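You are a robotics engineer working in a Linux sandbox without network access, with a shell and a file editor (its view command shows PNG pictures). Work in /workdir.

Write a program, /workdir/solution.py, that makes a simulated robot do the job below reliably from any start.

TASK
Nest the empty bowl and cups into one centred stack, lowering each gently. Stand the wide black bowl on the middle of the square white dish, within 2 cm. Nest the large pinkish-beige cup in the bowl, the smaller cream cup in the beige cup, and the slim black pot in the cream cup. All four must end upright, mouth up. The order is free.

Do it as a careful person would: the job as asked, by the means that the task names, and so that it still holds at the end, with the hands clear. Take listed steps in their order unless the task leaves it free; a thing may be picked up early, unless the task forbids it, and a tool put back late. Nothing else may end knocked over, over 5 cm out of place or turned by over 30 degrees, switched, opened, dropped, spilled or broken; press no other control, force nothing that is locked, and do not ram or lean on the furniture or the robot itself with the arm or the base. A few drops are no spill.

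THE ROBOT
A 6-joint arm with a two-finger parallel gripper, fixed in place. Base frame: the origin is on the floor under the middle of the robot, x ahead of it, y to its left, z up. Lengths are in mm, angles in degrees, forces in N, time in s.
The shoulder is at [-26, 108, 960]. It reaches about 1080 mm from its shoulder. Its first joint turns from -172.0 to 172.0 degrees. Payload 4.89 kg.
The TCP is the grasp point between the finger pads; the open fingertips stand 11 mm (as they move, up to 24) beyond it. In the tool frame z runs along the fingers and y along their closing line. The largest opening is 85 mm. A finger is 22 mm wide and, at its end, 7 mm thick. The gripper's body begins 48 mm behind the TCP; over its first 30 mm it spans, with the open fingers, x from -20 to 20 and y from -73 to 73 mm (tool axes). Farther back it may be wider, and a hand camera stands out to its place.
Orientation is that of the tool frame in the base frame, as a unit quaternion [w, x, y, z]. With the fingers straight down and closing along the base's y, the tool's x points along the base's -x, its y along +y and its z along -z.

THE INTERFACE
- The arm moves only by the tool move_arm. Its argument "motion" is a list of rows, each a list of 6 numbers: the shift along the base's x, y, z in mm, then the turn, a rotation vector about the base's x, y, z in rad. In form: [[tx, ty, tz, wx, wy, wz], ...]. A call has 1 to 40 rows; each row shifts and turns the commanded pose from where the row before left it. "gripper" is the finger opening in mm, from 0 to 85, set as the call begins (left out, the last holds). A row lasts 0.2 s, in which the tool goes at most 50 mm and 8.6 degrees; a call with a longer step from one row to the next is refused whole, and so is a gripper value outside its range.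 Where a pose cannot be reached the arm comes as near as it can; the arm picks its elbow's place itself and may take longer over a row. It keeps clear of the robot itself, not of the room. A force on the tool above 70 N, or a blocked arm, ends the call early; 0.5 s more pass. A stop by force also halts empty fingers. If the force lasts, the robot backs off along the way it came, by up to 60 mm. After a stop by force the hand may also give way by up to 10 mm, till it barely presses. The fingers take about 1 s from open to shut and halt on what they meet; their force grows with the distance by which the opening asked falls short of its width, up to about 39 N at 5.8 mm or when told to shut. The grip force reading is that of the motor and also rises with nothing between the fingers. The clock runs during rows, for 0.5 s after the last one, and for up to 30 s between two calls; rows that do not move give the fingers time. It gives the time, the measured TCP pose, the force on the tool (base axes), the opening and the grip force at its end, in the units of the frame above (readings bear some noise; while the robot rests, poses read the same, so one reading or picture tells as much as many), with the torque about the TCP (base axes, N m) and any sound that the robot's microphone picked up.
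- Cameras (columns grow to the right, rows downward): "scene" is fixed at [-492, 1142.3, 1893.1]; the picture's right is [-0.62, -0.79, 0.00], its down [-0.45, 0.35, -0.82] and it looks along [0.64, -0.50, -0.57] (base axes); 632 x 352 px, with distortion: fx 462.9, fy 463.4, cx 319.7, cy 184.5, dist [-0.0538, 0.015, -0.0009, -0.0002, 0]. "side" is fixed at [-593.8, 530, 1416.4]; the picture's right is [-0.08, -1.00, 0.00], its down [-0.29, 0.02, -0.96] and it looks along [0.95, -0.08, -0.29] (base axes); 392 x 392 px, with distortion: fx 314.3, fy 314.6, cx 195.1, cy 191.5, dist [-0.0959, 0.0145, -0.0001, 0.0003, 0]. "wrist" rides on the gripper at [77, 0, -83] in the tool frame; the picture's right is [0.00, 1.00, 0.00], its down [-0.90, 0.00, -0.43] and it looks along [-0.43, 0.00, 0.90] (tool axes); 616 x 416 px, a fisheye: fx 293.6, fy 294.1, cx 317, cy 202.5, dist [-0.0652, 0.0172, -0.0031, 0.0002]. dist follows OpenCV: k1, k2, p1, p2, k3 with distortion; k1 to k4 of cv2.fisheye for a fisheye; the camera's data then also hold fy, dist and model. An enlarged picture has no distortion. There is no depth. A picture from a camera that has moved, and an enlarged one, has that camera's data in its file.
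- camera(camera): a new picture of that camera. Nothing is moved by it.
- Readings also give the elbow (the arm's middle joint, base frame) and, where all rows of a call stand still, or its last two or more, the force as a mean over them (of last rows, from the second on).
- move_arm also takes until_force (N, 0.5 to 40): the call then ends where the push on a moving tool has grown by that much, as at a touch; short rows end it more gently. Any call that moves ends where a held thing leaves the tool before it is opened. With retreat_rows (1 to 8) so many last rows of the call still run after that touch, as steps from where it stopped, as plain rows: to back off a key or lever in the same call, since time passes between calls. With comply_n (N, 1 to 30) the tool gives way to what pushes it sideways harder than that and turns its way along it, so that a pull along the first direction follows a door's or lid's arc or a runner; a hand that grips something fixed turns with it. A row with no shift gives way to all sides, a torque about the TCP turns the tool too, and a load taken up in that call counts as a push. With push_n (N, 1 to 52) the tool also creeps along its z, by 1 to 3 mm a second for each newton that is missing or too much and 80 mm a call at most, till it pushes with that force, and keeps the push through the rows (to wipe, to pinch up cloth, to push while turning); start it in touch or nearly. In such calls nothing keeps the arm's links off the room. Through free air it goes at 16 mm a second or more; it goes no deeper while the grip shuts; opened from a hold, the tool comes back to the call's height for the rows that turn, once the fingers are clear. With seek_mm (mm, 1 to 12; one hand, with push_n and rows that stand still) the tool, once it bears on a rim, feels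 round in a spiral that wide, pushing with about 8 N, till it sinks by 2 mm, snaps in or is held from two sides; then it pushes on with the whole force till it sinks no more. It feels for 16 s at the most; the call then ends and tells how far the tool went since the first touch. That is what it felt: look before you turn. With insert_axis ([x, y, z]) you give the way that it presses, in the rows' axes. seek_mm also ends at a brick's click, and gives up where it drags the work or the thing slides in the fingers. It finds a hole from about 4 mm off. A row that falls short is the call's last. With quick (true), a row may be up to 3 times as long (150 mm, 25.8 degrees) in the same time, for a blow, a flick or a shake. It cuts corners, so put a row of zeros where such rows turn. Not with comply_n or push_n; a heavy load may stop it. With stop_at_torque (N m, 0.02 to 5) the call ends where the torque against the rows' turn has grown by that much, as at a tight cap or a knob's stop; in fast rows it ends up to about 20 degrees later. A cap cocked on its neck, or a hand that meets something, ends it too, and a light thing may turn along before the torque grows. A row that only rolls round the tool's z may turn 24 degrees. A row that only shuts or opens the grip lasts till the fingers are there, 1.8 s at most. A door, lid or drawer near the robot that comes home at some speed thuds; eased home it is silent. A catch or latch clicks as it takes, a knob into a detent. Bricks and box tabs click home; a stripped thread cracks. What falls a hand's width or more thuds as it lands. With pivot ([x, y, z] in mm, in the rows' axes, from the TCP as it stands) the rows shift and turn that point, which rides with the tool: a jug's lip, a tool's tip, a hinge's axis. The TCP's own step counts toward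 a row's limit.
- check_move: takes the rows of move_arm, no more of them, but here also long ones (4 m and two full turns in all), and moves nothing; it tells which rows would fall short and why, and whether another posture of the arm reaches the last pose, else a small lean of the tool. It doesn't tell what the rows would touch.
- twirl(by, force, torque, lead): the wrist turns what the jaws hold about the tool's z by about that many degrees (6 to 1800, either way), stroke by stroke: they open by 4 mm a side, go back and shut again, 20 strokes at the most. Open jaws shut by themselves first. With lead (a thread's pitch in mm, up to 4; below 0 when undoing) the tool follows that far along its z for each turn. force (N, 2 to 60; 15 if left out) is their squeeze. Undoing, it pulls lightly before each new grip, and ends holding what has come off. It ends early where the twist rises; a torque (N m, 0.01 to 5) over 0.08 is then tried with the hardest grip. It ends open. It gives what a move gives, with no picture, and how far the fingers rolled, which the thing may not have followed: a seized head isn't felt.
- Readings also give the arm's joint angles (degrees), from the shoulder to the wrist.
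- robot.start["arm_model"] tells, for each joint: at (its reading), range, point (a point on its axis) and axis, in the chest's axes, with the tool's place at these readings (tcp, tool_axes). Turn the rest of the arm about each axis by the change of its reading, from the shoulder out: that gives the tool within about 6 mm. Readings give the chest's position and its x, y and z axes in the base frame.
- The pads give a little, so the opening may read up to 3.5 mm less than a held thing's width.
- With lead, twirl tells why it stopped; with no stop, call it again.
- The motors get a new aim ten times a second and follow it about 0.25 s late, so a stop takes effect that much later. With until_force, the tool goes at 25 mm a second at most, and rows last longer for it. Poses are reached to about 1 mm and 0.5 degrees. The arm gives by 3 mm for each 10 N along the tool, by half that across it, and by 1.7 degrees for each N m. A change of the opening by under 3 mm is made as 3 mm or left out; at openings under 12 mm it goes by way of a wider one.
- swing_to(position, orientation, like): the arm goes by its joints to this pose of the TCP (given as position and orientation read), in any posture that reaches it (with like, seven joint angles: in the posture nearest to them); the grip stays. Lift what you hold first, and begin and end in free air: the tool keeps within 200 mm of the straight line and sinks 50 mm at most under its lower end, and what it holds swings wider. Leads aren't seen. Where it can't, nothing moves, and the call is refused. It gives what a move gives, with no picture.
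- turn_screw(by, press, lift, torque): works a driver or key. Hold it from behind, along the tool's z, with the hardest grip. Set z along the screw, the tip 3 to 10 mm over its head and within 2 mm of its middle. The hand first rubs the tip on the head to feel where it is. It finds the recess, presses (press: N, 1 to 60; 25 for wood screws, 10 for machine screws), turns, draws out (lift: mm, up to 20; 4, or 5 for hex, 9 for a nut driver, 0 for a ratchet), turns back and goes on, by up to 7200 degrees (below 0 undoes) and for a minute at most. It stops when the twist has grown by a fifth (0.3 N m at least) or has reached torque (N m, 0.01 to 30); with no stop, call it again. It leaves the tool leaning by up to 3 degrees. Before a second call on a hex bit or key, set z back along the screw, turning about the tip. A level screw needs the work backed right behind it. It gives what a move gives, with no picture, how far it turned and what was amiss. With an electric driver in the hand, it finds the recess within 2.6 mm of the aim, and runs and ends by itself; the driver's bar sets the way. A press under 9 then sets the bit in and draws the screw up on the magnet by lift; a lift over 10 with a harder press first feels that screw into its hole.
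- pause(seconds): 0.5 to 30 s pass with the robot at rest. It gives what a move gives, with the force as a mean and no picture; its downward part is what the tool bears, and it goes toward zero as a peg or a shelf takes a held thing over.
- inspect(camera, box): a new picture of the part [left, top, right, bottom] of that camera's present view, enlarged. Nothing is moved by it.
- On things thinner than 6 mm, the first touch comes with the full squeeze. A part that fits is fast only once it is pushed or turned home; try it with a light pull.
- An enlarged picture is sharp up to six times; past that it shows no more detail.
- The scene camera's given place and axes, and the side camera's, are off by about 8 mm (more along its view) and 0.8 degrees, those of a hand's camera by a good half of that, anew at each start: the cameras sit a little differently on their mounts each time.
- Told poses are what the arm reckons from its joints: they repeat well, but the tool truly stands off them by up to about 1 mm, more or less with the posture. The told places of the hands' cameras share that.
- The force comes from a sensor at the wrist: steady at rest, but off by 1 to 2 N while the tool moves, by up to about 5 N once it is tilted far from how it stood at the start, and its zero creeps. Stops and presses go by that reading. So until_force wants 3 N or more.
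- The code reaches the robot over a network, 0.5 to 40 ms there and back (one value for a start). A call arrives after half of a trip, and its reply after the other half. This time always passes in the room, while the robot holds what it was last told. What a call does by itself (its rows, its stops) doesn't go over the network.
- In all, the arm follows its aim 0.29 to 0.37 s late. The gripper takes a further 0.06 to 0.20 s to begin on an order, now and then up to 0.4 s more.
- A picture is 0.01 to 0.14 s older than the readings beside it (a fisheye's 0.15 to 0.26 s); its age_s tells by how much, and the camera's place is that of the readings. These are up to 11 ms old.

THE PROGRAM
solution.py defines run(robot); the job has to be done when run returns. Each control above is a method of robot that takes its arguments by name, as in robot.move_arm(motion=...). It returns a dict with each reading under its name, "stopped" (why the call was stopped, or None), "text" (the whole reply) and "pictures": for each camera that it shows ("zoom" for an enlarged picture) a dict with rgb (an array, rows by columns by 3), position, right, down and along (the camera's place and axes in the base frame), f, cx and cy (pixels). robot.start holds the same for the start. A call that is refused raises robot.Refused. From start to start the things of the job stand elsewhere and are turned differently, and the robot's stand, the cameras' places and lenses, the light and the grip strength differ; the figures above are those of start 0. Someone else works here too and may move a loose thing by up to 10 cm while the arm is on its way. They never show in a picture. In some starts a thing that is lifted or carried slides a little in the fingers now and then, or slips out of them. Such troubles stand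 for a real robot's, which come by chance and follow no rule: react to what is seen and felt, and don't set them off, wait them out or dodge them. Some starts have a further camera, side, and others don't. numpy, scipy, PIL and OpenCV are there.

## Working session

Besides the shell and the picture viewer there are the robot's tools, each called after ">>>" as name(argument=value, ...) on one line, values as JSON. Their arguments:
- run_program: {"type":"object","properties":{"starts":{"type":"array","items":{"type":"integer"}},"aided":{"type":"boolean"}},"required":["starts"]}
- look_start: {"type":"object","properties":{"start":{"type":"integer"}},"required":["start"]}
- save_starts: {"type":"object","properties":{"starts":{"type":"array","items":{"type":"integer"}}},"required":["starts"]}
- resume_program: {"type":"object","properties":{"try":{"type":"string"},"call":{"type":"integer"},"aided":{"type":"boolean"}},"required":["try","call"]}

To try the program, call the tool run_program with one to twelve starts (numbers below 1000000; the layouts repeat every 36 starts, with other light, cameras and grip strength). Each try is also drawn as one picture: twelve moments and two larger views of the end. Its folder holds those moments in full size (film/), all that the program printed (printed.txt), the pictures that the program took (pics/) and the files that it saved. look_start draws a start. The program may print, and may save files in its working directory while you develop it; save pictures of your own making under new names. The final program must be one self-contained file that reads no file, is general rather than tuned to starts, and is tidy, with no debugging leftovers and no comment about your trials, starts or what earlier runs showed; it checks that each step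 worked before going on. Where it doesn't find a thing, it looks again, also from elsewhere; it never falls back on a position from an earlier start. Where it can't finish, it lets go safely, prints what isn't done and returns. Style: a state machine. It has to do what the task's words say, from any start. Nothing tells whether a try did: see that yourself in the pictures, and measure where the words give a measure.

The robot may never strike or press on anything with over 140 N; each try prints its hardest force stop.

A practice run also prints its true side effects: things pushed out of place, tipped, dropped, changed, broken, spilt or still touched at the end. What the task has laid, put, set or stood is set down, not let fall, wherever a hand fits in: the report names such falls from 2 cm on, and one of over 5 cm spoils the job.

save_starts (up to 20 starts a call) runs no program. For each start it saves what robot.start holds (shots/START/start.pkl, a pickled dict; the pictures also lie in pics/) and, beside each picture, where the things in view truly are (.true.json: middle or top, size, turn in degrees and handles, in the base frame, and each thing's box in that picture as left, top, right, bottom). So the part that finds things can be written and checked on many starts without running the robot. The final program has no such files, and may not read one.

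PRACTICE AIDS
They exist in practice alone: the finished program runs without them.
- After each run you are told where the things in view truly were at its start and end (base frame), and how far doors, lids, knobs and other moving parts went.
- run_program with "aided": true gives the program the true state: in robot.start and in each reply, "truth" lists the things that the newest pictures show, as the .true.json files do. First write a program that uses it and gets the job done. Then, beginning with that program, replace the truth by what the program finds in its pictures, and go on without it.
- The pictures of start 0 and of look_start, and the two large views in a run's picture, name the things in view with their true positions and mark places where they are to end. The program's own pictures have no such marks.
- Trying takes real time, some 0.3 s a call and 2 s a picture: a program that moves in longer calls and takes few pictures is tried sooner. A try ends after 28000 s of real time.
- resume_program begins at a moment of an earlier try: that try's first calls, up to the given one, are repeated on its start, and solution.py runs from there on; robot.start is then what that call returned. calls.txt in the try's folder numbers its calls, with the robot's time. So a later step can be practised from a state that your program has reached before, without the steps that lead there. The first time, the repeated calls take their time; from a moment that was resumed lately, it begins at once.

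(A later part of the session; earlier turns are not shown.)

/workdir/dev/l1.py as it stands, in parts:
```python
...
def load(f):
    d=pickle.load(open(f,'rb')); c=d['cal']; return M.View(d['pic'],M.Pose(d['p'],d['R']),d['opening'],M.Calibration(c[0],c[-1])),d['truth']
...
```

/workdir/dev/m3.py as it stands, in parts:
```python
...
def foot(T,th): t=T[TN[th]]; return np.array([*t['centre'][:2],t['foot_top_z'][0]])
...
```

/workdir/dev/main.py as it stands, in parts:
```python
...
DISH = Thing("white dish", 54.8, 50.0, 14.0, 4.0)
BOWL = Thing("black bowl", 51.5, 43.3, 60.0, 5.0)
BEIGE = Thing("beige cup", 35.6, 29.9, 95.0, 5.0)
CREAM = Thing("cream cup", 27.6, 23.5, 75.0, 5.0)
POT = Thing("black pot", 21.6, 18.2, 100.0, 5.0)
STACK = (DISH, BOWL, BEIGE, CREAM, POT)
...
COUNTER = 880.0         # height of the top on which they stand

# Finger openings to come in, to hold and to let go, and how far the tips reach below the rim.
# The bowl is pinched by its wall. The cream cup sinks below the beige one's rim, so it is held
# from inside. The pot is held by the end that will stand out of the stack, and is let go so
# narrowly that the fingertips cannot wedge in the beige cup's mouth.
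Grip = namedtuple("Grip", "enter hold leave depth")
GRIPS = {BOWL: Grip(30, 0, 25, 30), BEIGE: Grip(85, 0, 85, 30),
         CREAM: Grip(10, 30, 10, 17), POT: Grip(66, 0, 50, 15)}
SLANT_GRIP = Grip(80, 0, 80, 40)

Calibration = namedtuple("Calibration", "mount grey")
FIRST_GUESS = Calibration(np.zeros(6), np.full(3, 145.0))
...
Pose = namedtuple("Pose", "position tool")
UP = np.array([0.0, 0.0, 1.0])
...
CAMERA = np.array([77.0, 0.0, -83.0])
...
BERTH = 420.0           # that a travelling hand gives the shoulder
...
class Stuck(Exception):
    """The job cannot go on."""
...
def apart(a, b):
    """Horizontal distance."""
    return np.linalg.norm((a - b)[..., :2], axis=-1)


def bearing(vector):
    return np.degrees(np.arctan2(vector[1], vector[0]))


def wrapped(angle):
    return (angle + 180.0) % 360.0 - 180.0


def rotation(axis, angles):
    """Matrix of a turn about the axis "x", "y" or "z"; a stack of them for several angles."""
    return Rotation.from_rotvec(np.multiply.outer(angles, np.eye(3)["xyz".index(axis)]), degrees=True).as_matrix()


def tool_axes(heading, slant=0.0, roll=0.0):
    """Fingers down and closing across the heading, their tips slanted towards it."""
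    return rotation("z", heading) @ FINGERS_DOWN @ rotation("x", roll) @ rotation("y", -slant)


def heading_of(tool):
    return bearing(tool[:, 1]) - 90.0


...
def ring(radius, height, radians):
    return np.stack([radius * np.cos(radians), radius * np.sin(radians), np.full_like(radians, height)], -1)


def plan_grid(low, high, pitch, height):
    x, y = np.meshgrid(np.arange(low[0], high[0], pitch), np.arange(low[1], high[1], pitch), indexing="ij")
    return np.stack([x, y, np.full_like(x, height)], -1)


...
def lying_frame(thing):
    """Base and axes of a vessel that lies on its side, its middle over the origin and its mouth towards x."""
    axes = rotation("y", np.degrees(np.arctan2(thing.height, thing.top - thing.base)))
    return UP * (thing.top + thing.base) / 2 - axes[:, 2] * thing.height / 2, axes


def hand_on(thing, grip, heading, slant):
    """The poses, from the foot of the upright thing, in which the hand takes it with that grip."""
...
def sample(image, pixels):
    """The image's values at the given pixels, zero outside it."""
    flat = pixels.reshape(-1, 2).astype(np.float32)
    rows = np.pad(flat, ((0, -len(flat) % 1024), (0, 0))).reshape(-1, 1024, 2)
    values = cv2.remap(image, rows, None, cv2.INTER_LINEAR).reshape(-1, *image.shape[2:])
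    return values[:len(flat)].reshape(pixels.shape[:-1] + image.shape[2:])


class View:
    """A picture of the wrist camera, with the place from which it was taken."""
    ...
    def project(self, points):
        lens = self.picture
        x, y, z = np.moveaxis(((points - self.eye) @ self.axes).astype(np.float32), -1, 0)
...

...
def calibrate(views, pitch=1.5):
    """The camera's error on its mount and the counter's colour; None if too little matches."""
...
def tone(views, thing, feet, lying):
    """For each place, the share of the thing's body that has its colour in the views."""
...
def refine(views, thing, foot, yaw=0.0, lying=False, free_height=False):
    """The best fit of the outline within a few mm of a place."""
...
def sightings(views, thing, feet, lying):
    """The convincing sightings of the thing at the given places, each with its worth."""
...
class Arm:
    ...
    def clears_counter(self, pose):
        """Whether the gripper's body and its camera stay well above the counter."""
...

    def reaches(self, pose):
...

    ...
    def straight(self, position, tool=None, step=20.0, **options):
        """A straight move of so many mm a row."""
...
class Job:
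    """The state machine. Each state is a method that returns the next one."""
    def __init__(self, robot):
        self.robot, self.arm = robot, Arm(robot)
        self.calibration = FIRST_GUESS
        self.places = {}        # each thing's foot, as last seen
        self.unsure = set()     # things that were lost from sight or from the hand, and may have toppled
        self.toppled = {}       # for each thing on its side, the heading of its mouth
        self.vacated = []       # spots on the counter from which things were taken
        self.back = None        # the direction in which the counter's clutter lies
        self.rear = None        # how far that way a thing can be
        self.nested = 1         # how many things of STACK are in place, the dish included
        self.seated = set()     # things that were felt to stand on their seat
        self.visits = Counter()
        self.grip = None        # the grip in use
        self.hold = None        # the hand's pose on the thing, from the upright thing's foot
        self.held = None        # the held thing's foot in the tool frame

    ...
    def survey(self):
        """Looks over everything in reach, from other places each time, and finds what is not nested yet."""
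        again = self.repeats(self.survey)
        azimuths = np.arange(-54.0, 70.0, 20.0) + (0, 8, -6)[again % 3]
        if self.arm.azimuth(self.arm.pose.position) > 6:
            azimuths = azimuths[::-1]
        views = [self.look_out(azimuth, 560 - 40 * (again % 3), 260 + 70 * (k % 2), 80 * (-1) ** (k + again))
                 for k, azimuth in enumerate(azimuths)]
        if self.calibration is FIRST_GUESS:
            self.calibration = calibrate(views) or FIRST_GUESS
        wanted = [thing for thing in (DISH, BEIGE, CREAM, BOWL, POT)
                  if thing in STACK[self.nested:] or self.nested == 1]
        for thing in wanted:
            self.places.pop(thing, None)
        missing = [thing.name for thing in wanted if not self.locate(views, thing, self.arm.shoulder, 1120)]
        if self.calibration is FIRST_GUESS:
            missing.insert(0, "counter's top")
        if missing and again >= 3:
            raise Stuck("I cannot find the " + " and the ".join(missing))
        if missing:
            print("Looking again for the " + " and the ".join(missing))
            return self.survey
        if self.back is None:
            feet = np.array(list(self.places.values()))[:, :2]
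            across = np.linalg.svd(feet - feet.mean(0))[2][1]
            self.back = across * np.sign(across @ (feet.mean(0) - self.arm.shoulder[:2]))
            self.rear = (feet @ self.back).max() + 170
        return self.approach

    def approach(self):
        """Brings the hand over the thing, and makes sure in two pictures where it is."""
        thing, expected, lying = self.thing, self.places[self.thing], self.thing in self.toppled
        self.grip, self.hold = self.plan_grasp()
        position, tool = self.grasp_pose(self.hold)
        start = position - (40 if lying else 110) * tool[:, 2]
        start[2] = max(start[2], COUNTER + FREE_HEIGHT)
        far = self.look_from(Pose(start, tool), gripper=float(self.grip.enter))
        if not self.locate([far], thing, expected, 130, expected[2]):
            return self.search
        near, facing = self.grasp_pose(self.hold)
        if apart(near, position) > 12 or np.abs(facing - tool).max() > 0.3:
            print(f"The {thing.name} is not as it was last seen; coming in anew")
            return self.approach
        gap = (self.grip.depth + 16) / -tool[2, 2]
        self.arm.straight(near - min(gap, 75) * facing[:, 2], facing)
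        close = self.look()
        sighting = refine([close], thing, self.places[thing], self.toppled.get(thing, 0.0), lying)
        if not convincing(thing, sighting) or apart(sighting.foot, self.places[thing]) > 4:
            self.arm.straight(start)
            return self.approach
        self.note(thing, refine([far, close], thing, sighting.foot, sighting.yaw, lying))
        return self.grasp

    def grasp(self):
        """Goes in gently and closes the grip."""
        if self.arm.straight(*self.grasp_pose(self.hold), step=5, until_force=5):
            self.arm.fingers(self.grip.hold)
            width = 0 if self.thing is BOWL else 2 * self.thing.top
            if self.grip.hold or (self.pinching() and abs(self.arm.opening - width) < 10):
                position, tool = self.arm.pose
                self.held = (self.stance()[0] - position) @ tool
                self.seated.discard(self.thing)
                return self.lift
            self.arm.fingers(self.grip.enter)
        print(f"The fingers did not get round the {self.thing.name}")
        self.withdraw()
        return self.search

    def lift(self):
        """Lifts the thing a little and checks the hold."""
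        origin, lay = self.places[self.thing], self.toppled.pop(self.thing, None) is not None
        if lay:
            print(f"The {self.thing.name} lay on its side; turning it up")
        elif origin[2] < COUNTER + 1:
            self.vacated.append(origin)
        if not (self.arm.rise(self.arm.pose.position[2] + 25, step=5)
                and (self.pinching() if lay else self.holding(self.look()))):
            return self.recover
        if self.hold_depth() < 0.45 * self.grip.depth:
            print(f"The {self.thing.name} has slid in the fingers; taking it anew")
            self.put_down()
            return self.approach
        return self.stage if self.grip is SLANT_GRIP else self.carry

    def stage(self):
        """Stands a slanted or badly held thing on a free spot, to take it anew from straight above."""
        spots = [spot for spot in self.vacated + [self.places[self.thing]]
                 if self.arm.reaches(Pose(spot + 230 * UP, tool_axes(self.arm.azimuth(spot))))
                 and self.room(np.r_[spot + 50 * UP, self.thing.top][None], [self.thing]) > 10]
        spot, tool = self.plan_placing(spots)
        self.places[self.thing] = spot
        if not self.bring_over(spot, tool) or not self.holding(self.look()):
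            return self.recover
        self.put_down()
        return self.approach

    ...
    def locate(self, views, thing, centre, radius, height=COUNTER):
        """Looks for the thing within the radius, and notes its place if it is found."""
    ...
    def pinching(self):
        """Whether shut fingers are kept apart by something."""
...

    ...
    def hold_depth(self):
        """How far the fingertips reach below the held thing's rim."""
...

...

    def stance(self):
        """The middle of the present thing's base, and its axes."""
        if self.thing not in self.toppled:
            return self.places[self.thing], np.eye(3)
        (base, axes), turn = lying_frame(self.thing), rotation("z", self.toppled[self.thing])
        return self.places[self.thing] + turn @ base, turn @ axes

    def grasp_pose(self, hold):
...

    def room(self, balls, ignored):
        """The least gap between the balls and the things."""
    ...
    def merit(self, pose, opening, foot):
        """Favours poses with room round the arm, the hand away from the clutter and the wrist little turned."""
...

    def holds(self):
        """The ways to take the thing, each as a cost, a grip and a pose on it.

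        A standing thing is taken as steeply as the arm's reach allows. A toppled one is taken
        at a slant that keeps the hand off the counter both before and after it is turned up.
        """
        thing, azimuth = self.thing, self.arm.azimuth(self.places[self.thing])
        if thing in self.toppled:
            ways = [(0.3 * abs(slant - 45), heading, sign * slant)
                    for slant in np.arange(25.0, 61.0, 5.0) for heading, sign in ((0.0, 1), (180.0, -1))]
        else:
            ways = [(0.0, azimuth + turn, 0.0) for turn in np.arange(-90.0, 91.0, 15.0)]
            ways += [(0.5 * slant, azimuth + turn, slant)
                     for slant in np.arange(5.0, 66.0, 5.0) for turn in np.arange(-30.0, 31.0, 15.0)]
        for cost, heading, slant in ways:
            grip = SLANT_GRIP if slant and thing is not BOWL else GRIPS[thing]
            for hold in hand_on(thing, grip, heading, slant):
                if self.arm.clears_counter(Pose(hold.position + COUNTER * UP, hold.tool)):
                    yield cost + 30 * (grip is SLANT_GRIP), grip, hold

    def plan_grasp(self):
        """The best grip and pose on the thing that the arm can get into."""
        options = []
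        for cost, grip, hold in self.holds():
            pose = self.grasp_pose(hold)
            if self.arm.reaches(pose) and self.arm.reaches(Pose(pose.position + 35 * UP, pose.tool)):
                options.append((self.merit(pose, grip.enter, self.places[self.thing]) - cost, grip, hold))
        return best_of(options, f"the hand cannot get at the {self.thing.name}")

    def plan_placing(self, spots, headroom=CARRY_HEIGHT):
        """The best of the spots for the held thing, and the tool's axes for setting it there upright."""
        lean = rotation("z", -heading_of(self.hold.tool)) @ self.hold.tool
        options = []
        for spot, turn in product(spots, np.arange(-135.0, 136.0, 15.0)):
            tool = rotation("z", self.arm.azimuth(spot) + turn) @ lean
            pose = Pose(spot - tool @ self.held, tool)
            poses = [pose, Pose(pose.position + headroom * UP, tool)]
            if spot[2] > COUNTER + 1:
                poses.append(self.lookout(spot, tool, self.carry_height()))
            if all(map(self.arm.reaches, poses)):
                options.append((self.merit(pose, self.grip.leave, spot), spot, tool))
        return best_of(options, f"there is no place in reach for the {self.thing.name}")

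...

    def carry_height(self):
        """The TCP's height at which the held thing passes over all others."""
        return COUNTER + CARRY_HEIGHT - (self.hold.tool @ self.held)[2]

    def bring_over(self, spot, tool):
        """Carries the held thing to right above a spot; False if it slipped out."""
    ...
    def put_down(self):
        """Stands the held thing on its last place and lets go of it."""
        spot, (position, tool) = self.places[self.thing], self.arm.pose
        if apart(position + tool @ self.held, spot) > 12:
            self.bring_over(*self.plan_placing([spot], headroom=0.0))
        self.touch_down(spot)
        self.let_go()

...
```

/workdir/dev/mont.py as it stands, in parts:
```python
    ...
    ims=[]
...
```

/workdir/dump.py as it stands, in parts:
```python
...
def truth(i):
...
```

```bash
cd /workdir && python3 - <<'EOF'
s=open('dev/main.py').read()
def rep(a,b):
    global s
    assert s.count(a)==1,(s.count(a),a)
    s=s.replace(a,b)

rep('''# Finger openings to come in, to hold and to let go, and how far the tips reach below the rim.
''','''# Finger openings to come in, to hold and to let go, how far the tips reach below the rim, and
# whether the grip serves to nest the thing, to stand it elsewhere first, or to lay it elsewhere.
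''')
rep('''Grip = namedtuple("Grip", "enter hold leave depth")
GRIPS = {BOWL: Grip(30, 0, 25, 30), BEIGE: Grip(85, 0, 85, 30),
         CREAM: Grip(10, 30, 10, 17), POT: Grip(66, 0, 50, 15)}
SLANT_GRIP = Grip(80, 0, 80, 40)
''','''Grip = namedtuple("Grip", "enter hold leave depth purpose")
GRIPS = {BOWL: Grip(30, 0, 25, 30, "nest"), BEIGE: Grip(85, 0, 85, 30, "nest"),
         CREAM: Grip(10, 30, 10, 17, "nest"), POT: Grip(66, 0, 50, 15, "nest")}
SLANT_GRIP = Grip(80, 0, 80, 40, "stand")
''')
rep('''        self.back = None        # the direction''','''        self.row = None         # spots along the middle of the strip on which the things stood
        self.back = None        # the direction''')
rep('''            feet = np.array(list(self.places.values()))[:, :2]
            across = np.linalg.svd(feet - feet.mean(0))[2][1]
            self.back = across * np.sign(across @ (feet.mean(0) - self.arm.shoulder[:2]))
            self.rear = (feet @ self.back).max() + 170
        return self.approach
''','''            self.map_counter()
        return self.approach
''')
rep('''            width = 0 if self.thing is BOWL else 2 * self.thing.top
''','''            width = 0 if self.thing is BOWL else self.thing.top + self.thing.base
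''')
rep('''                self.held = (self.stance()[0] - position) @ tool
''','''                foot = self.places[self.thing] if self.grip.purpose == "lay" else self.stance()[0]
                self.held = (foot - position) @ tool
''')
rep('''            print(f"The {self.thing.name} lay on its side; turning it up")
''','''            print(f"The {self.thing.name} lay on its side; I will {self.grip.purpose} it on a free spot")
''')
rep('''        if self.hold_depth() < 0.45 * self.grip.depth:
''','''        if not lay and self.hold_depth() < 0.45 * self.grip.depth:
''')
rep('''        return self.stage if self.grip is SLANT_GRIP else self.carry

''','''        return {"nest": self.carry, "stand": self.stage, "lay": self.shift}[self.grip.purpose]

    def shift(self):
        """Lays a toppled thing that was hemmed in on a free spot, where the hand can turn it up."""
        spot, tool = self.plan_placing(self.free(self.row, self.thing.height))
        self.places[self.thing] = spot
        if not self.bring_over(spot, tool) or not self.pinching():
            return self.recover
        self.put_down()
        return self.search

''')
rep('''        spots = [spot for spot in self.vacated + [self.places[self.thing]]
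                 if self.arm.reaches(Pose(spot + 230 * UP, tool_axes(self.arm.azimuth(spot))))
                 and self.room(np.r_[spot + 50 * UP, self.thing.top][None], [self.thing]) > 10]
        spot, tool = self.plan_placing(spots)
''','''        spots = self.free(self.vacated + [self.places[self.thing]], self.thing.top + 10)
        spot, tool = self.plan_placing(spots or self.free(self.row, self.thing.height))
''')
rep('''    def stance(self):
''','''    def map_counter(self):
        """Tells from the row in which the things stand how the free strip of the counter runs."""
        feet = np.array(list(self.places.values()))
        middle = feet.mean(0)
        along, across, _ = np.linalg.svd(feet - middle)[2]
        extent = (feet - middle) @ along
        self.row = middle + np.linspace(extent.min(), extent.max(), 15)[:, None] * along
        self.back = across[:2] * np.sign(across @ (middle - self.arm.shoulder))
        self.rear = (feet[:, :2] @ self.back).max() + 170

    def free(self, spots, radius):
        """Those of the spots that the hand reaches from above and that have so much room round them."""
        return [spot for spot in spots
                if self.arm.reaches(Pose(spot + 230 * UP, tool_axes(self.arm.azimuth(spot))))
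                and self.room(np.r_[spot, radius][None], [self.thing]) > 0]

    def stance(self):
''')
a=s.index("    def holds(self):"); b=s.index("    def plan_grasp(self):")
s=s[:a]+'''    def ways(self):
        """The ways to take the thing, each as a cost, a grip, a heading and a slant.

        A standing thing is taken as steeply as the arm's reach allows. A toppled one is taken
        at a slant that keeps the hand off the counter both before and after it is turned up,
        or, if its mouth is hemmed in, anywhere along its side.
        """
        thing, azimuth = self.thing, self.arm.azimuth(self.places[self.thing])
        if thing in self.toppled:
            gap = min(2 * thing.top + 18, 85)
            for heading, sign in ((0.0, 1), (180.0, -1)):
                for slant in np.arange(25.0, 61.0, 5.0):
                    yield 0.3 * abs(slant - 45), SLANT_GRIP, heading, sign * slant
                for slant, share in product(np.arange(60.0, 136.0, 15.0), (0.65, 0.4, 0.9)):
                    grip = Grip(gap, 0, gap, share * thing.height, "lay")
                    yield 35 + 0.2 * abs(slant - 90), grip, heading, sign * slant
            return
        for turn in np.arange(-90.0, 91.0, 15.0):
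            yield 0.0, GRIPS[thing], azimuth + turn, 0.0
        cost, grip = (0.0, GRIPS[BOWL]) if thing is BOWL else (30.0, SLANT_GRIP)
        for slant, turn in product(np.arange(5.0, 66.0, 5.0), np.arange(-30.0, 31.0, 15.0)):
            yield cost + 0.5 * slant, grip, azimuth + turn, slant

'''+s[b:]
rep('''        for cost, grip, hold in self.holds():
            pose = self.grasp_pose(hold)
            if self.arm.reaches(pose) and self.arm.reaches(Pose(pose.position + 35 * UP, pose.tool)):
                options.append((self.merit(pose, grip.enter, self.places[self.thing]) - cost, grip, hold))
''','''        for cost, grip, heading, slant in self.ways():
            for hold in hand_on(self.thing, grip, heading, slant):
                pose = self.grasp_pose(hold)
                if ((grip.purpose == "lay" or self.arm.clears_counter(Pose(hold.position + COUNTER * UP, hold.tool)))
                        and self.arm.reaches(pose) and self.arm.reaches(Pose(pose.position + 35 * UP, pose.tool))):
                    options.append((self.merit(pose, grip.enter, self.places[self.thing]) - cost, grip, hold))
''')
rep('''        """The best of the spots for the held thing, and the tool's axes for setting it there upright."""
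        lean = rotation("z", -heading_of(self.hold.tool)) @ self.hold.tool
''','''        """The best of the spots for the held thing, and the tool's axes there. A lying thing is to face the front."""
        lean = rotation("z", -heading_of(self.posture())) @ self.posture()
''')
rep('''                options.append((self.merit(pose, self.grip.leave, spot), spot, tool))
''','''                mouth = tool @ self.hold.tool[2]
                options.append((self.merit(pose, self.grip.leave, spot) - 30 * mouth[:2] @ self.back, spot, tool))
''')
rep('''    def carry_height(self):
''','''    def posture(self):
        """The tool's axes, but for their heading, in which the held thing is set down."""
        return lying_frame(self.thing)[1] @ self.hold.tool if self.grip.purpose == "lay" else self.hold.tool

    def carry_height(self):
''')
rep('''(self.hold.tool @ self.held)[2]

    def bring_over''','''(self.posture() @ self.held)[2]

    def bring_over''')
rep('''        """Stands the held thing on its last place and lets go of it."""''','''        """Sets the held thing down on its last place and lets go of it."""''')
rep('''        gap = (self.grip.depth + 16) / -tool[2, 2]
        self.arm.straight(near - min(gap, 75) * facing[:, 2], facing)
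''','''        gap = 75 if lying else min((self.grip.depth + 16) / -tool[2, 2], 75)
        self.arm.straight(near - gap * facing[:, 2], facing)
''')
open('dev/main.py','w').write(s)
EOF
awk 'length>120' dev/main.py
cat > dev/p4.py <<'EOF'
import sys,pickle,time; sys.path[:0]=['/workdir/dev','/workdir']
from main import *
from dump import truth
from collections import defaultdict
np.set_printoptions(precision=0, suppress=True, linewidth=200)
TN={DISH:'pill dish',BOWL:'tint bowl',BEIGE:'brush cup',CREAM:'dosing cup',POT:'brush pot'}
class Rb: pass
def take(j,log):
    th=j.thing
    for _ in range(6):
        j.grip,j.hold=j.plan_grasp(); g=j.grasp_pose(j.hold); log.append(j.grip.purpose)
        j.held=((j.places[th] if j.grip.purpose=='lay' else j.stance()[0])-g.position)@g.tool
        ly=j.toppled.pop(th,None) is not None
        if not ly: j.vacated.append(j.places[th])
        if j.grip.purpose=='nest': break
        if j.grip.purpose=='lay':
            s,tool=j.plan_placing(j.free(j.row,th.height)); j.toppled[th]=bearing(tool@j.hold.tool[2])
        else:
            s,tool=j.plan_placing(j.free(j.vacated+[j.places[th]],th.top+10) or j.free(j.row,th.height))
        j.places[th]=s
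    else: raise Stuck('loop')
    return j.plan_placing([j.seat])[0]
def touching(j,th,p,yaw,T):
    pts=p+np.linspace(-.5,.5,11)[:,None]*th.height*rotation('z',yaw)[:,0]
    for o,f in j.places.items():
        if o is th: continue
        if o is DISH:
            q=np.abs((pts-f)@rotation('z',float(T['pill dish']['yaw'])))[:,:2]-54
            d=np.linalg.norm(np.maximum(q,0),axis=1)
        else: d=apart(pts,f)-o.top
        if (d[2:-2]<th.base).any() or (d<2).any(): return True
    return False
rng=np.random.default_rng(0); stat=defaultdict(Counter); t0=time.time()
for i in range(int(sys.argv[1]),36,int(sys.argv[2])):
    rb=Rb(); rb.start=pickle.load(open(f'/workdir/shots/{i}/start.pkl','rb')); T=truth(i); j=Job(rb)
    j.places={t:np.array([*T[n]['centre'][:2],880.]) for t,n in TN.items()}; j.map_counter()
    for j.nested in range(1,5):
        th=j.thing; o=j.places[th]; log=[]; s=take(j,log); start=j.places[th]; vac=list(j.vacated); stat['plain']['-'.join(log)]+=1
        for k in range(0 if th is BOWL else 10):
            a=o if k%2 else start
            p=a+(j.seat*[1,1,0]+[0,0,880]-a)*rng.uniform(0,1)+[*rng.normal(0,45,2),0]; yaw=rng.uniform(0,360)
            if touching(j,th,p,yaw,T): continue
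            j.places[th]=p; j.toppled[th]=yaw; log=[]
            try: take(j,log); stat[th.name]['-'.join(log)]+=1
            except Stuck as e:
                stat[th.name]['FAIL']+=1
                print('  ',i,log,e,'r',round(apart(p,j.arm.shoulder)),'rel',round(wrapped(yaw-j.arm.azimuth(p))),'to stack',round(apart(p,j.seat)),round(wrapped(yaw-bearing(j.seat-p))),'room',round(j.room(np.r_[p,0][None],[th])))
            j.toppled.clear(); j.vacated=list(vac)
        j.places[th]=s
for k,v in stat.items(): print(k,dict(v))
print(time.time()-t0)
EOF
python3 dev/p4.py 0 1
```

```text
   3 [] the hand cannot get at the black pot r 984 rel 89 to stack 523 -120 room 449
   10 ['lay', 'lay', 'lay', 'lay', 'lay', 'lay'] loop r 370 rel -173 to stack 130 122 room 56
   10 ['lay', 'lay', 'lay', 'lay', 'lay', 'lay'] loop r 347 rel 97 to stack 97 80 room 23
   10 ['lay', 'lay', 'lay', 'lay', 'lay', 'lay'] loop r 289 rel -125 to stack 273 158 room 199
   10 ['lay', 'lay', 'lay', 'lay', 'lay', 'lay'] loop r 543 rel -124 to stack 102 56 room 28
   10 ['lay', 'lay', 'lay', 'lay', 'lay', 'lay'] loop r 339 rel 86 to stack 104 72 room 30
   12 [] the hand cannot get at the black pot r 1050 rel 21 to stack 519 -172 room 445
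   14 ['lay', 'lay', 'lay', 'lay', 'lay', 'lay'] loop r 354 rel -161 to stack 213 138 room 139
   20 ['lay', 'lay', 'lay', 'lay', 'lay', 'lay'] loop r 335 rel 163 to stack 488 56 room 414
   27 [] the hand cannot get at the beige cup r 602 rel 160 to stack 90 97 room 16
   29 [] the hand cannot get at the black pot r 963 rel -78 to stack 454 65 room 380
plain {'nest': 115, 'stand-nest': 29}
beige cup {'lay-stand-nest': 21, 'stand-nest': 146, 'FAIL': 2}
cream cup {'stand-nest': 216, 'lay-stand-nest': 28, 'FAIL': 3}
black pot {'stand-nest': 198, 'lay-stand-nest': 52, 'FAIL': 6, 'lay-lay-stand-nest': 6}
69.21687436103821
```

```bash
cd /workdir && python3 - <<'EOF'
s=open('dev/main.py').read()
def rep(a,b):
    global s
    assert s.count(a)==1,(s.count(a),a)
    s=s.replace(a,b)
rep('''        self.row = middle + np.linspace(extent.min(), extent.max(), 15)[:, None] * along
''','''        row = middle + np.linspace(extent.min(), extent.max(), 25)[:, None] * along
        self.row = row[apart(row, self.arm.shoulder) > BERTH + 80]
''')
rep('''# spots along the middle of the strip on which the things stood''','''# spots in the middle of the counter's free strip, not too near the robot''')
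open('dev/main.py','w').write(s)
EOF
sed -i 's/range(0 if th is BOWL else 10)/range(0 if th is BOWL else 24)/' dev/p4.py; for k in 0 1 2 3; do python3 dev/p4.py $k 4 > /tmp/p4_$k.txt & done; wait; cat /tmp/p4_?.txt
```

```text
   0 [] the hand cannot get at the black pot r 968 rel 109 to stack 424 -101 room 350
   24 [] the hand cannot get at the cream cup r 520 rel -82 to stack 88 -82 room 14
   32 [] the hand cannot get at the cream cup r 375 rel -176 to stack 81 103 room 7
plain {'nest': 29, 'stand-nest': 7}
beige cup {'lay-stand-nest': 10, 'stand-nest': 73}
cream cup {'lay-stand-nest': 15, 'stand-nest': 103, 'lay-lay-stand-nest': 2, 'FAIL': 2}
black pot {'stand-nest': 127, 'lay-stand-nest': 34, 'FAIL': 1, 'lay-lay-stand-nest': 2}
73.6755838394165
   13 [] the hand cannot get at the cream cup r 602 rel -76 to stack 82 -87 room 8
   13 [] the hand cannot get at the cream cup r 595 rel 76 to stack 89 86 room 15
plain {'nest': 28, 'stand-nest': 8}
beige cup {'stand-nest': 86, 'lay-stand-nest': 17}
cream cup {'stand-nest': 118, 'lay-stand-nest': 23, 'FAIL': 2}
black pot {'lay-stand-nest': 52, 'stand-nest': 116}
80.93052196502686
   2 [] the hand cannot get at the beige cup r 505 rel -24 to stack 95 -81 room 21
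   18 [] the hand cannot get at the black pot r 1049 rel 13 to stack 419 -179 room 345
   18 [] the hand cannot get at the black pot r 1047 rel 43 to stack 404 -140 room 330
plain {'nest': 28, 'stand-nest': 8}
beige cup {'FAIL': 1, 'stand-nest': 98, 'lay-stand-nest': 11}
cream cup {'stand-nest': 143, 'lay-stand-nest': 18}
black pot {'stand-nest': 125, 'lay-stand-nest': 41, 'FAIL': 2}
82.40511083602905
   19 [] the hand cannot get at the black pot r 929 rel -98 to stack 420 62 room 346
   19 [] the hand cannot get at the black pot r 1053 rel -30 to stack 540 135 room 466
plain {'nest': 30, 'stand-nest': 6}
beige cup {'stand-nest': 93, 'lay-stand-nest': 13}
cream cup {'stand-nest': 134, 'lay-stand-nest': 20}
black pot {'stand-nest': 119, 'lay-stand-nest': 44, 'FAIL': 2}
81.66957378387451
```

```bash
cd /workdir && python3 - <<'EOF'
import pickle
s=pickle.load(open('shots/0/start.pkl','rb'))
print(s['chest position'], s['arm_model']['point'][0])
open('dev/res180.py','w').write('''

def run(robot):
    robot.start.setdefault("arm_model", {"point": [%r]})
    job = Job(robot)
    first = {DISH: (522, 438), BOWL: (549, 799), BEIGE: (497, 244), CREAM: (429, -43), POT: (494, 958)}
    job.places = {t: np.array([*p, COUNTER]) for t, p in first.items()}
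    job.map_counter()
    job.vacated = [job.places[t] for t in STACK[1:]]
    job.places = {t: np.array([522, 437, z]) for t, z in zip(STACK, (880., 884., 889., 894.))}
    job.nested, job.unsure, job.seated = 4, {POT}, {BOWL, BEIGE, CREAM}
    job.run()
''' % (list(map(float,s['arm_model']['point'][0])),))
EOF
cat dev/main.py dev/res180.py > solution.py
```

```text
[0.1, 0.0, 960.0] [60.0, 0.0, 0.0]
```

>>> resume_program(try="023_start180", call=111)

```text
start 180: the program ran to its end; ended at 442 s after 50 calls; force stops 0; side effects: p pot tipped; picture: runs/024_start180/film.png
truly, at the start (base frame, mm): tint bowl middle [549.0, 799.0, 910.0], turned 42.0 degrees; pill dish middle [522.0, 438.0, 887.0], turned 49.0 degrees; brush cup middle [497.0, 244.0, 928.0], turned 72.0 degrees; tint bowl top [549.0, 799.0, 885.0], turned 42.0 degrees; dosing cup middle [429.0, -43.0, 918.0], turned 147.0 degrees; brush cup top [497.0, 244.0, 885.0], turned 72.0 degrees; brush pot middle [494.0, 958.0, 930.0], turned -54.0 degrees; dosing cup top [429.0, -43.0, 885.0], turned 147.0 degrees
truly, at the end (base frame, mm): tint bowl middle [521.0, 437.0, 914.0], turned -30.0 degrees; pill dish middle [522.0, 438.0, 887.0], turned 49.0 degrees; brush cup middle [522.0, 436.0, 937.0], turned 70.0 degrees; tint bowl top [521.0, 437.0, 889.0], turned -30.0 degrees; dosing cup middle [523.0, 436.0, 932.0], turned 152.0 degrees; brush cup top [522.0, 436.0, 894.0], turned 70.0 degrees; brush pot middle [488.0, 321.0, 900.0], turned -166.0 degrees; dosing cup top [523.0, 436.0, 899.0], turned 152.0 degrees; powder brush middle [520.0, -400.0, 888.0], turned 0.0 degrees; powder brush middle [520.0, -435.0, 888.0], turned 0.0 degrees; cleaning cloth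 middle [510.0, -587.0, 883.0], its own corners [[411.0, -483.0, 883.0], [405.0, -680.0, 883.0], [604.0, -687.0, 883.0], [609.0, -490.0, 883.0]], 100% lying open; safety outlet test button middle [500.0, -735.0, 1134.0], slid to -0.0 (shut 0.0, open 3.0); safety outlet reset button middle [500.0, -735.0, 1092.0], slid to -0.0 (shut 0.0, open 3.0)
truly, parts that move: felt bit turns from 0 (shut) to 360 (open) degrees: -0 at the start, -0 to -0 on the way, -0 at the end; nail buffer switch slides from 0 (shut) to 13 (open) mm: 0 at the start, 0 to 0 on the way, 0 at the end; nail lamp start button slides from 0 (shut) to 3 (open) mm: -0 at the start, -0 to -0 on the way, -0 at the end; powder compact lid turns from 0 (shut) to 125 (open) degrees: -0 at the start, -0 to -0 on the way, -0 at the end; brush washer start button slides from 0 (shut) to 3 (open) mm: -0 at the start, -0 to -0 on the way, -0 at the end; hair dryer switch slides from 0 (shut) to 13 (open) mm: 0 at the start, 0 to 0 on the way, 0 at the end; make-up mirror switch slides from 0 (shut) to 13 (open) mm: 0 at the start, 0 to 0 on the way, 0 at the end; make-up mirror head turns from 0 (shut) to 30 (open) degrees: 0 at the start, 0 to 0 on the way, 0 at the end
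Looking again for the black pot
Stopped, because the hand cannot get at the black pot. Not nested: black pot
```

```bash
cd /workdir && cp dev/main_v5.py solution.py && ls runs/024_start180 runs/024_start180/pics | head -70; cat runs/023_start180/pics/139_wrist.json; ls runs/023_start180/pics | tail -8; cat runs/024_start180/calls.txt | tail -55 | tr '\n' ';'
```

```text
runs/024_start180:
calls.txt
film
film.png
pics
printed.txt
solution.py

runs/024_start180/pics:
140_wrist.json
140_wrist.png
142_wrist.json
142_wrist.png
145_wrist.json
145_wrist.png
147_wrist.json
147_wrist.png
149_wrist.json
149_wrist.png
152_wrist.json
152_wrist.png
154_wrist.json
154_wrist.png
156_wrist.json
156_wrist.png
159_wrist.json
159_wrist.png
161_wrist.json
161_wrist.png
163_wrist.json
163_wrist.png
165_wrist.json
165_wrist.png
167_wrist.json
167_wrist.png
170_wrist.json
170_wrist.png
172_wrist.json
172_wrist.png
174_wrist.json
174_wrist.png
176_wrist.json
176_wrist.png
179_wrist.json
179_wrist.png
181_wrist.json
181_wrist.png
184_wrist.json
184_wrist.png
186_wrist.json
186_wrist.png
188_wrist.json
188_wrist.png
190_wrist.json
190_wrist.png
193_wrist.json
193_wrist.png
195_wrist.json
195_wrist.png
197_wrist.json
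197_wrist.png
{"position": [377.3, 265.2, 1197.1], "right": [0.7465, 0.6131, 0.2587], "down": [0.4656, -0.759, 0.4551], "along": [0.4754, -0.2193, -0.8521], "f": 293.6, "cx": 317.0, "cy": 202.5, "fy": 294.1, "dist": [-0.0652, 0.0172, -0.0031, 0.0002], "model": "fisheye", "age_s": 0.197}129_wrist.json
129_wrist.png
134_wrist.json
134_wrist.png
137_wrist.json
137_wrist.png
139_wrist.json
139_wrist.png
107 243.5 s camera;108 246.9 s move_arm;109 246.9 s camera;110 250.4 s move_arm;111 250.4 s camera;112 257.3 s move_arm;113 257.3 s camera;114 263.5 s move_arm;115 263.6 s camera;116 268.8 s move_arm;117 268.8 s camera;118 275.1 s move_arm;119 275.1 s camera;120 280.3 s move_arm;121 280.4 s camera;122 286.6 s move_arm;123 286.6 s camera;124 291.9 s move_arm;125 291.9 s camera;126 322.3 s move_arm;127 322.3 s camera;128 324.8 s move_arm;129 324.9 s camera;130 328.3 s move_arm;131 328.3 s camera;132 331.8 s move_arm;133 331.8 s camera;134 336.6 s move_arm;135 336.6 s camera;136 342.9 s move_arm;137 342.9 s camera;138 348.2 s move_arm;139 348.2 s camera;140 354.4 s move_arm;141 354.5 s camera;142 359.7 s move_arm;143 359.7 s camera;144 366.2 s move_arm;145 366.2 s camera;146 371.5 s move_arm;147 371.5 s camera;148 406.9 s move_arm;149 407.0 s camera;150 413.2 s move_arm;151 413.2 s camera;152 418.5 s move_arm;153 418.5 s camera;154 424.8 s move_arm;155 424.8 s camera;156 430.0 s move_arm;157 430.1 s camera;158 436.3 s move_arm;159 436.3 s camera;160 441.6 s move_arm;161 441.6 s camera;
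```

```bash
cd /workdir && python3 dev/mont.py 3 416 runs/023_start180/pics/134_wrist.png runs/023_start180/pics/137_wrist.png runs/023_start180/pics/139_wrist.png; echo done
```

```text
done
```

View /workdir/m.png

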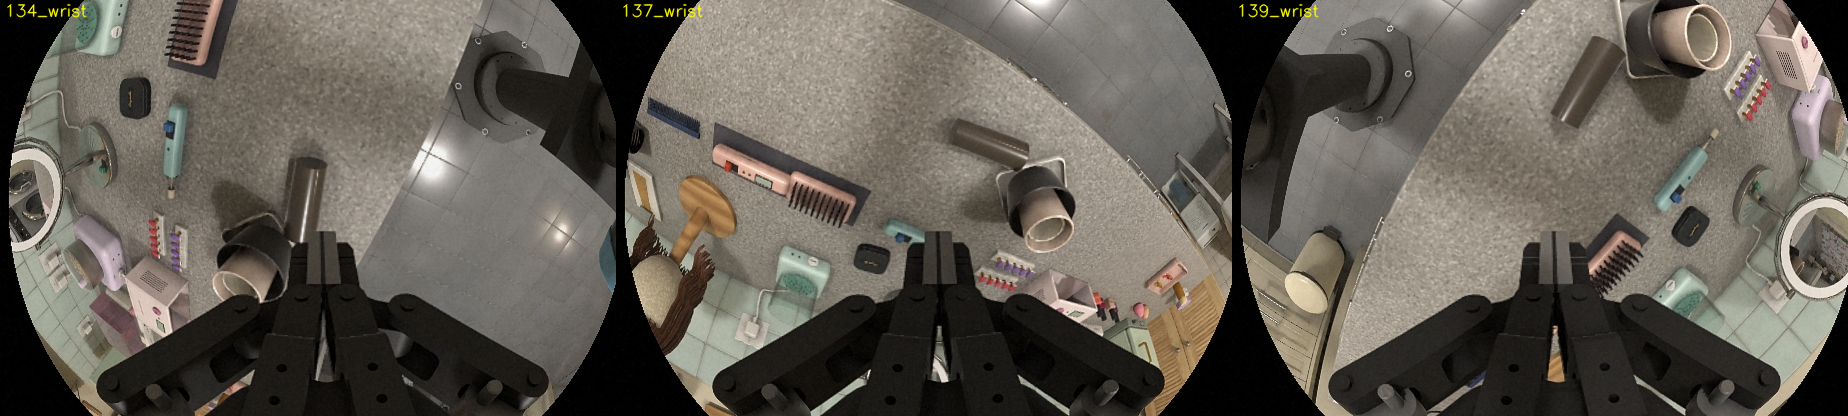

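```bash
cd /workdir && cat > dev/r1.py <<'EOF'
import sys,json,glob,time; sys.path[:0]=['/workdir/dev','/workdir']
from main import *
np.set_printoptions(precision=2, suppress=True, linewidth=200)
CAMAX=np.array([[0,1,0],[-0.90,0,-0.43],[-0.43,0,0.90]],float); CAMAX/=np.linalg.norm(CAMAX,axis=1,keepdims=True)
def load(f,opening,cal=FIRST_GUESS):
    p=json.load(open(f[:-4]+'.json')); p['rgb']=cv2.imread(f)[...,::-1]
    A=np.array([p['right'],p['down'],p['along']]).T; tool=A@CAMAX
    return View(p,Pose(np.array(p['position'])-tool@CAMERA,tool),opening,cal)
if __name__=='__main__':
    fs=sorted(glob.glob('runs/023_start180/pics/*_wrist.png')); print([f.split('/')[-1][:3] for f in fs])
    cal=calibrate([load(f,85) for f in fs[1:8]]); print(cal)
    true=np.array([488,321,880.])
    gs=sorted(glob.glob('runs/024_start180/pics/*_wrist.png'))
    for name,files in (('search',fs[-3:]),('survey0',gs[0:7]),('survey1',gs[7:14]),('s2',gs[14:17]),('s3',gs[17:24])):
        V=[load(f,0,cal) for f in files]
        s=max((refine(V,POT,true,y,True) for y in np.arange(0,360,9.)),key=lambda s:s.score)
        print(name,[f.split('/')[-1][:3] for f in files],s,'tone',tone(V,POT,s.foot[None],True),[float(tone([v],POT,s.foot[None],True)[0].round(2)) for v in V])
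        body=s.foot+ring(0.65*POT.top,POT.top*np.linspace(.5,1,10),np.arange(10)*2.4)
        print('   light',[float(np.median((sample(v.rgb,v.project(body))/cal.grey).mean(1)).round(2)) for v in V])
        feet=plan_grid(true-600,true+600,4.,COUNTER).reshape(-1,3); feet=feet[(feet[:,0]<700)&(apart(feet,np.array([522,437,0]))>60)&(apart(feet,np.array([60,0,0]))>200)]
        t0=time.time()
        for ly in (False,True):
            for w,x in sightings(V,POT,feet,ly): print('    ',round(w,2),x)
        print(time.time()-t0)
EOF
python3 dev/r1.py
```

```text
['000', '003', '006', '009', '012', '015', '018', '021', '024', '026', '031', '035', '047', '049', '052', '054', '059', '063', '073', '075', '078', '080', '085', '089', '098', '101', '103', '105', '110', '114', '122', '124', '129', '134', '137', '139']
Calibration(mount=array([-2.39,  3.68, -1.12, -0.  ,  0.15, -0.02]), grey=array([152.02, 142.78, 130.54], dtype=float32))
search ['134', '137', '139'] Sighting(foot=array([487.25, 320.5 , 880.  ]), yaw=np.float64(99.75), lying=True, score=np.float64(0.3512143842684136), shown=np.float64(2.7910984928798754)) tone [0.78] [0.7300000190734863, 0.7400000095367432, 0.7300000190734863]
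   light [0.44999998807907104, 0.46000000834465027, 0.5]
     0.33 Sighting(foot=array([202.5, 846.5, 880. ]), yaw=np.float64(10.125), lying=True, score=np.float64(0.38172914913417155), shown=np.float64(0.695249359386083))
     0.34 Sighting(foot=array([207.  , 822.25, 880.  ]), yaw=np.float64(9.375), lying=True, score=np.float64(0.3787215521403599), shown=np.float64(0.7353266151961941))
     0.31 Sighting(foot=array([225.  , 721.25, 880.  ]), yaw=np.float64(9.375), lying=True, score=np.float64(0.34334784455870887), shown=np.float64(0.891982406747286))
     0.34 Sighting(foot=array([207.  , 822.25, 880.  ]), yaw=np.float64(9.375), lying=True, score=np.float64(0.3787215521403599), shown=np.float64(0.7353266151961941))
     0.33 Sighting(foot=array([201.5, 851. , 880. ]), yaw=np.float64(9.75), lying=True, score=np.float64(0.3862069556762109), shown=np.float64(0.6905421820227937))
5.615879774093628
survey0 ['140', '142', '145', '147', '149', '152', '154'] Sighting(foot=array([487.75, 321.  , 880.  ]), yaw=np.float64(99.75), lying=True, score=np.float64(0.3772069696986941), shown=np.float64(3.0)) tone [0.8] [0.8199999928474426, 0.0, 0.8199999928474426, 0.6100000143051147, 0.0, 0.0, 0.0]
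   light [0.4399999976158142, 0.0, 0.3799999952316284, 0.46000000834465027, 0.0, 0.17000000178813934, 0.0]
     0.3 Sighting(foot=array([487.75, 321.  , 880.  ]), yaw=np.float64(99.75), lying=True, score=np.float64(0.3772069696986941), shown=np.float64(3.0))
     0.23 Sighting(foot=array([488.25, 321.75, 880.  ]), yaw=np.float64(282.75), lying=True, score=np.float64(0.2900373518668721), shown=np.float64(3.0))
     0.26 Sighting(foot=array([212.  , 905.75, 880.  ]), yaw=np.float64(10.875), lying=True, score=np.float64(0.28287372253755694), shown=np.float64(1.0))
     0.26 Sighting(foot=array([212.  , 905.75, 880.  ]), yaw=np.float64(10.875), lying=True, score=np.float64(0.28287372253755694), shown=np.float64(1.0))
14.099339485168457
survey1 ['156', '159', '161', '163', '165', '167', '170'] Sighting(foot=array([482.5, 313.5, 880. ]), yaw=np.float64(55.125), lying=True, score=np.float64(0.02762680498302576), shown=np.float64(0.12460294716737466)) tone [0.] [0.0, 0.0, 0.0, 0.0, 0.0, 0.0, 0.0]
   light [0.0, 0.0, 0.0, 0.0, 0.0, 0.0, 0.05999999865889549]
     0.2 Sighting(foot=array([652.75,   3.5 , 880.  ]), yaw=np.float64(153.0), lying=True, score=np.float64(0.31846410031416744), shown=np.float64(0.7231139697685376))
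     0.18 Sighting(foot=array([657.75,  13.5 , 880.  ]), yaw=np.float64(156.75), lying=True, score=np.float64(0.29640802498027585), shown=np.float64(0.7132291103864796))
12.840826988220215
s2 ['172', '174', '176'] Sighting(foot=array([488.75, 321.  , 880.  ]), yaw=np.float64(99.375), lying=True, score=np.float64(0.315391012326043), shown=np.float64(2.0)) tone [0.6] [0.0, 0.6499999761581421, 0.5]
   light [0.0, 0.4699999988079071, 0.47999998927116394]
     0.25 Sighting(foot=array([500.75, 324.25, 880.  ]), yaw=np.float64(99.0), lying=True, score=np.float64(0.28961496266732367), shown=np.float64(2.0))
5.074122667312622
s3 ['179', '181', '184', '186', '188', '190', '193'] Sighting(foot=array([488.5, 321.5, 880. ]), yaw=np.float64(99.75), lying=True, score=np.float64(0.27445175624049645), shown=np.float64(3.1958276897900895)) tone [0.85] [0.8799999952316284, 0.9100000262260437, 0.0, 0.7200000286102295, 0.49000000953674316, 0.0, 0.0]
   light [0.36000001430511475, 0.20999999344348907, 0.0, 0.41999998688697815, 0.44999998807907104, 0.0, 0.20999999344348907]
     0.23 Sighting(foot=array([666.5,  40.5, 880. ]), yaw=np.float64(87.375), lying=True, score=np.float64(0.286975031661706), shown=np.float64(1.873898655237222))
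17.9394371509552
```

```bash
cd /workdir && cat dev/l1.py; echo -----; cat dev/l2.py | head -40; echo ----; for d in runs/*; do n=$(ls $d/*.pkl 2>/dev/null | wc -l); l=$(grep -c -E "laid|lay on" $d/log.txt 2>/dev/null); [ "$n" -gt 0 ] && [ "${l:-0}" -gt 0 ] && echo $d $n $l; done; nproc
```

```text
import sys,pickle,glob,time,numpy as np
sys.path.insert(0,'dev'); import main as M
np.set_printoptions(precision=1,suppress=True,linewidth=200)
def load(f):
    d=pickle.load(open(f,'rb')); c=d['cal']; return M.View(d['pic'],M.Pose(d['p'],d['R']),d['opening'],M.Calibration(c[0],c[-1])),d['truth']
if __name__=='__main__':
    fs=sorted(glob.glob('runs/009_start18/[0-9]*.pkl'))
    for idx,R in (([38],130),([39,40,41],280),(range(24,31),1120),(range(31,38),1120)):
        vs=[load(fs[i]) for i in idx]; views=[v for v,_ in vs]; c=np.array([361,-519,880.]) if R<1000 else np.array([0,0,880.])
        feet=M.plan_grid(c-R,c+R,4.0,880.).reshape(-1,3); feet=feet[M.apart(feet,c)<R]
        for ly in (False,True):
            t=time.time(); r=sorted(M.sightings(views,M.CREAM,feet,ly),key=lambda e:-e[0])
            print(list(idx)[:1],ly,f'{time.time()-t:.1f}s',[(round(float(w),2),s.foot[:2].round(1).tolist(),round(float(s.yaw)%360)) for w,s in r[:4]])
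    print(vs[-1][1]['dosing cup'])
-----
from l1 import *
import cv2
fs=sorted(glob.glob('runs/009_start18/[0-9]*.pkl'))
ims=[]
for i in (38,39,40,41):
    v,t=load(fs[i]); f=np.array([361,-519,880.])
    s=M.refine([v],M.CREAM,f,247.,True); print(i,s,M.tone([v],M.CREAM,f[None],True),v.grey)
    im=v.rgb.astype(np.uint8).copy(); im[v.paint(M.CREAM)>0,2]=0
    T=M.rotation('z',s.yaw)
    for pts,w in M.lying_outline(M.CREAM,((v.eye-s.foot)@T)[None],16):
        px=v.project(s.foot+pts[0]@T.T); w=np.broadcast_to(w,(1,len(px)-1))[0]
        for a,b,k in zip(px,px[1:],w):
            if k>0: cv2.line(im,tuple(np.round(a).astype(int)),tuple(np.round(b).astype(int)),(255,0,0),1)
    c=v.project(f+25*M.UP).astype(int); im=np.pad(im,((90,90),(90,90),(0,0))); ims.append(cv2.resize(im[c[1]:c[1]+180,c[0]:c[0]+180],None,fx=1.6,fy=1.6))
cv2.imwrite('m.png',np.hstack(ims)[...,::-1])
----
runs/014_start46 57 7
runs/014_start47 57 7
runs/014_start52 57 7
runs/015_start24 44 1
2
```

```bash
cd /workdir && cat > dev/r2.py <<'EOF'
exec(open('dev/r1.py').read().split("if __name__")[0])
import pickle
class Rb: pass
rb=Rb(); rb.start=pickle.load(open('shots/0/start.pkl','rb'))
fs=sorted(glob.glob('runs/023_start180/pics/*_wrist.png'))
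cal=calibrate([load(f,85) for f in fs[1:8]])
def mk():
    job=Job(rb)
    first = {DISH: (522, 438), BOWL: (549, 799), BEIGE: (497, 244), CREAM: (429, -43), POT: (494, 958)}
    job.places = {t: np.array([*p, COUNTER]) for t, p in first.items()}
    job.map_counter(); job.vacated = [job.places[t] for t in STACK[1:]]
    job.places = {t: np.array([522, 437, z]) for t, z in zip(STACK, (880., 884., 889., 894.))}
    job.nested, job.unsure = 4, {POT}; return job
job=mk(); print(job.locate([load(f,0,cal) for f in fs[-3:]],POT,np.array([497,244,880.]),280),job.places.get(POT),job.toppled)
try: print(job.plan_grasp())
except Stuck as e: print(e)
gs=sorted(glob.glob('runs/024_start180/pics/*_wrist.png'))
for files in (gs[1:8],gs[12:19],gs[19:26]):
    job=mk(); print(job.locate([load(f,0,cal) for f in files],POT,job.arm.shoulder,1120),job.places.get(POT),job.toppled)
EOF
python3 dev/r2.py
```

```text
True [487.25 320.5  880.  ] {Thing(name='black pot', top=21.6, base=18.2, height=100.0, floor=5.0): np.float64(99.75)}
(Grip(enter=61.2, hold=0, leave=61.2, depth=65.0, purpose='lay'), Pose(position=array([-9.77,  0.  , 47.  ]), tool=array([[-0.,  0.,  1.],
       [ 0.,  1.,  0.],
       [-1.,  0., -0.]])))
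True [ 270.35 -679.5   880.  ] {Thing(name='black pot', top=21.6, base=18.2, height=100.0, floor=5.0): np.float64(1.875)}
True [  57.85 1059.5   880.  ] {Thing(name='black pot', top=21.6, base=18.2, height=100.0, floor=5.0): np.float64(1.5)}
True [ 84.35 899.   880.  ] {Thing(name='black pot', top=21.6, base=18.2, height=100.0, floor=5.0): np.float64(21.375)}
```

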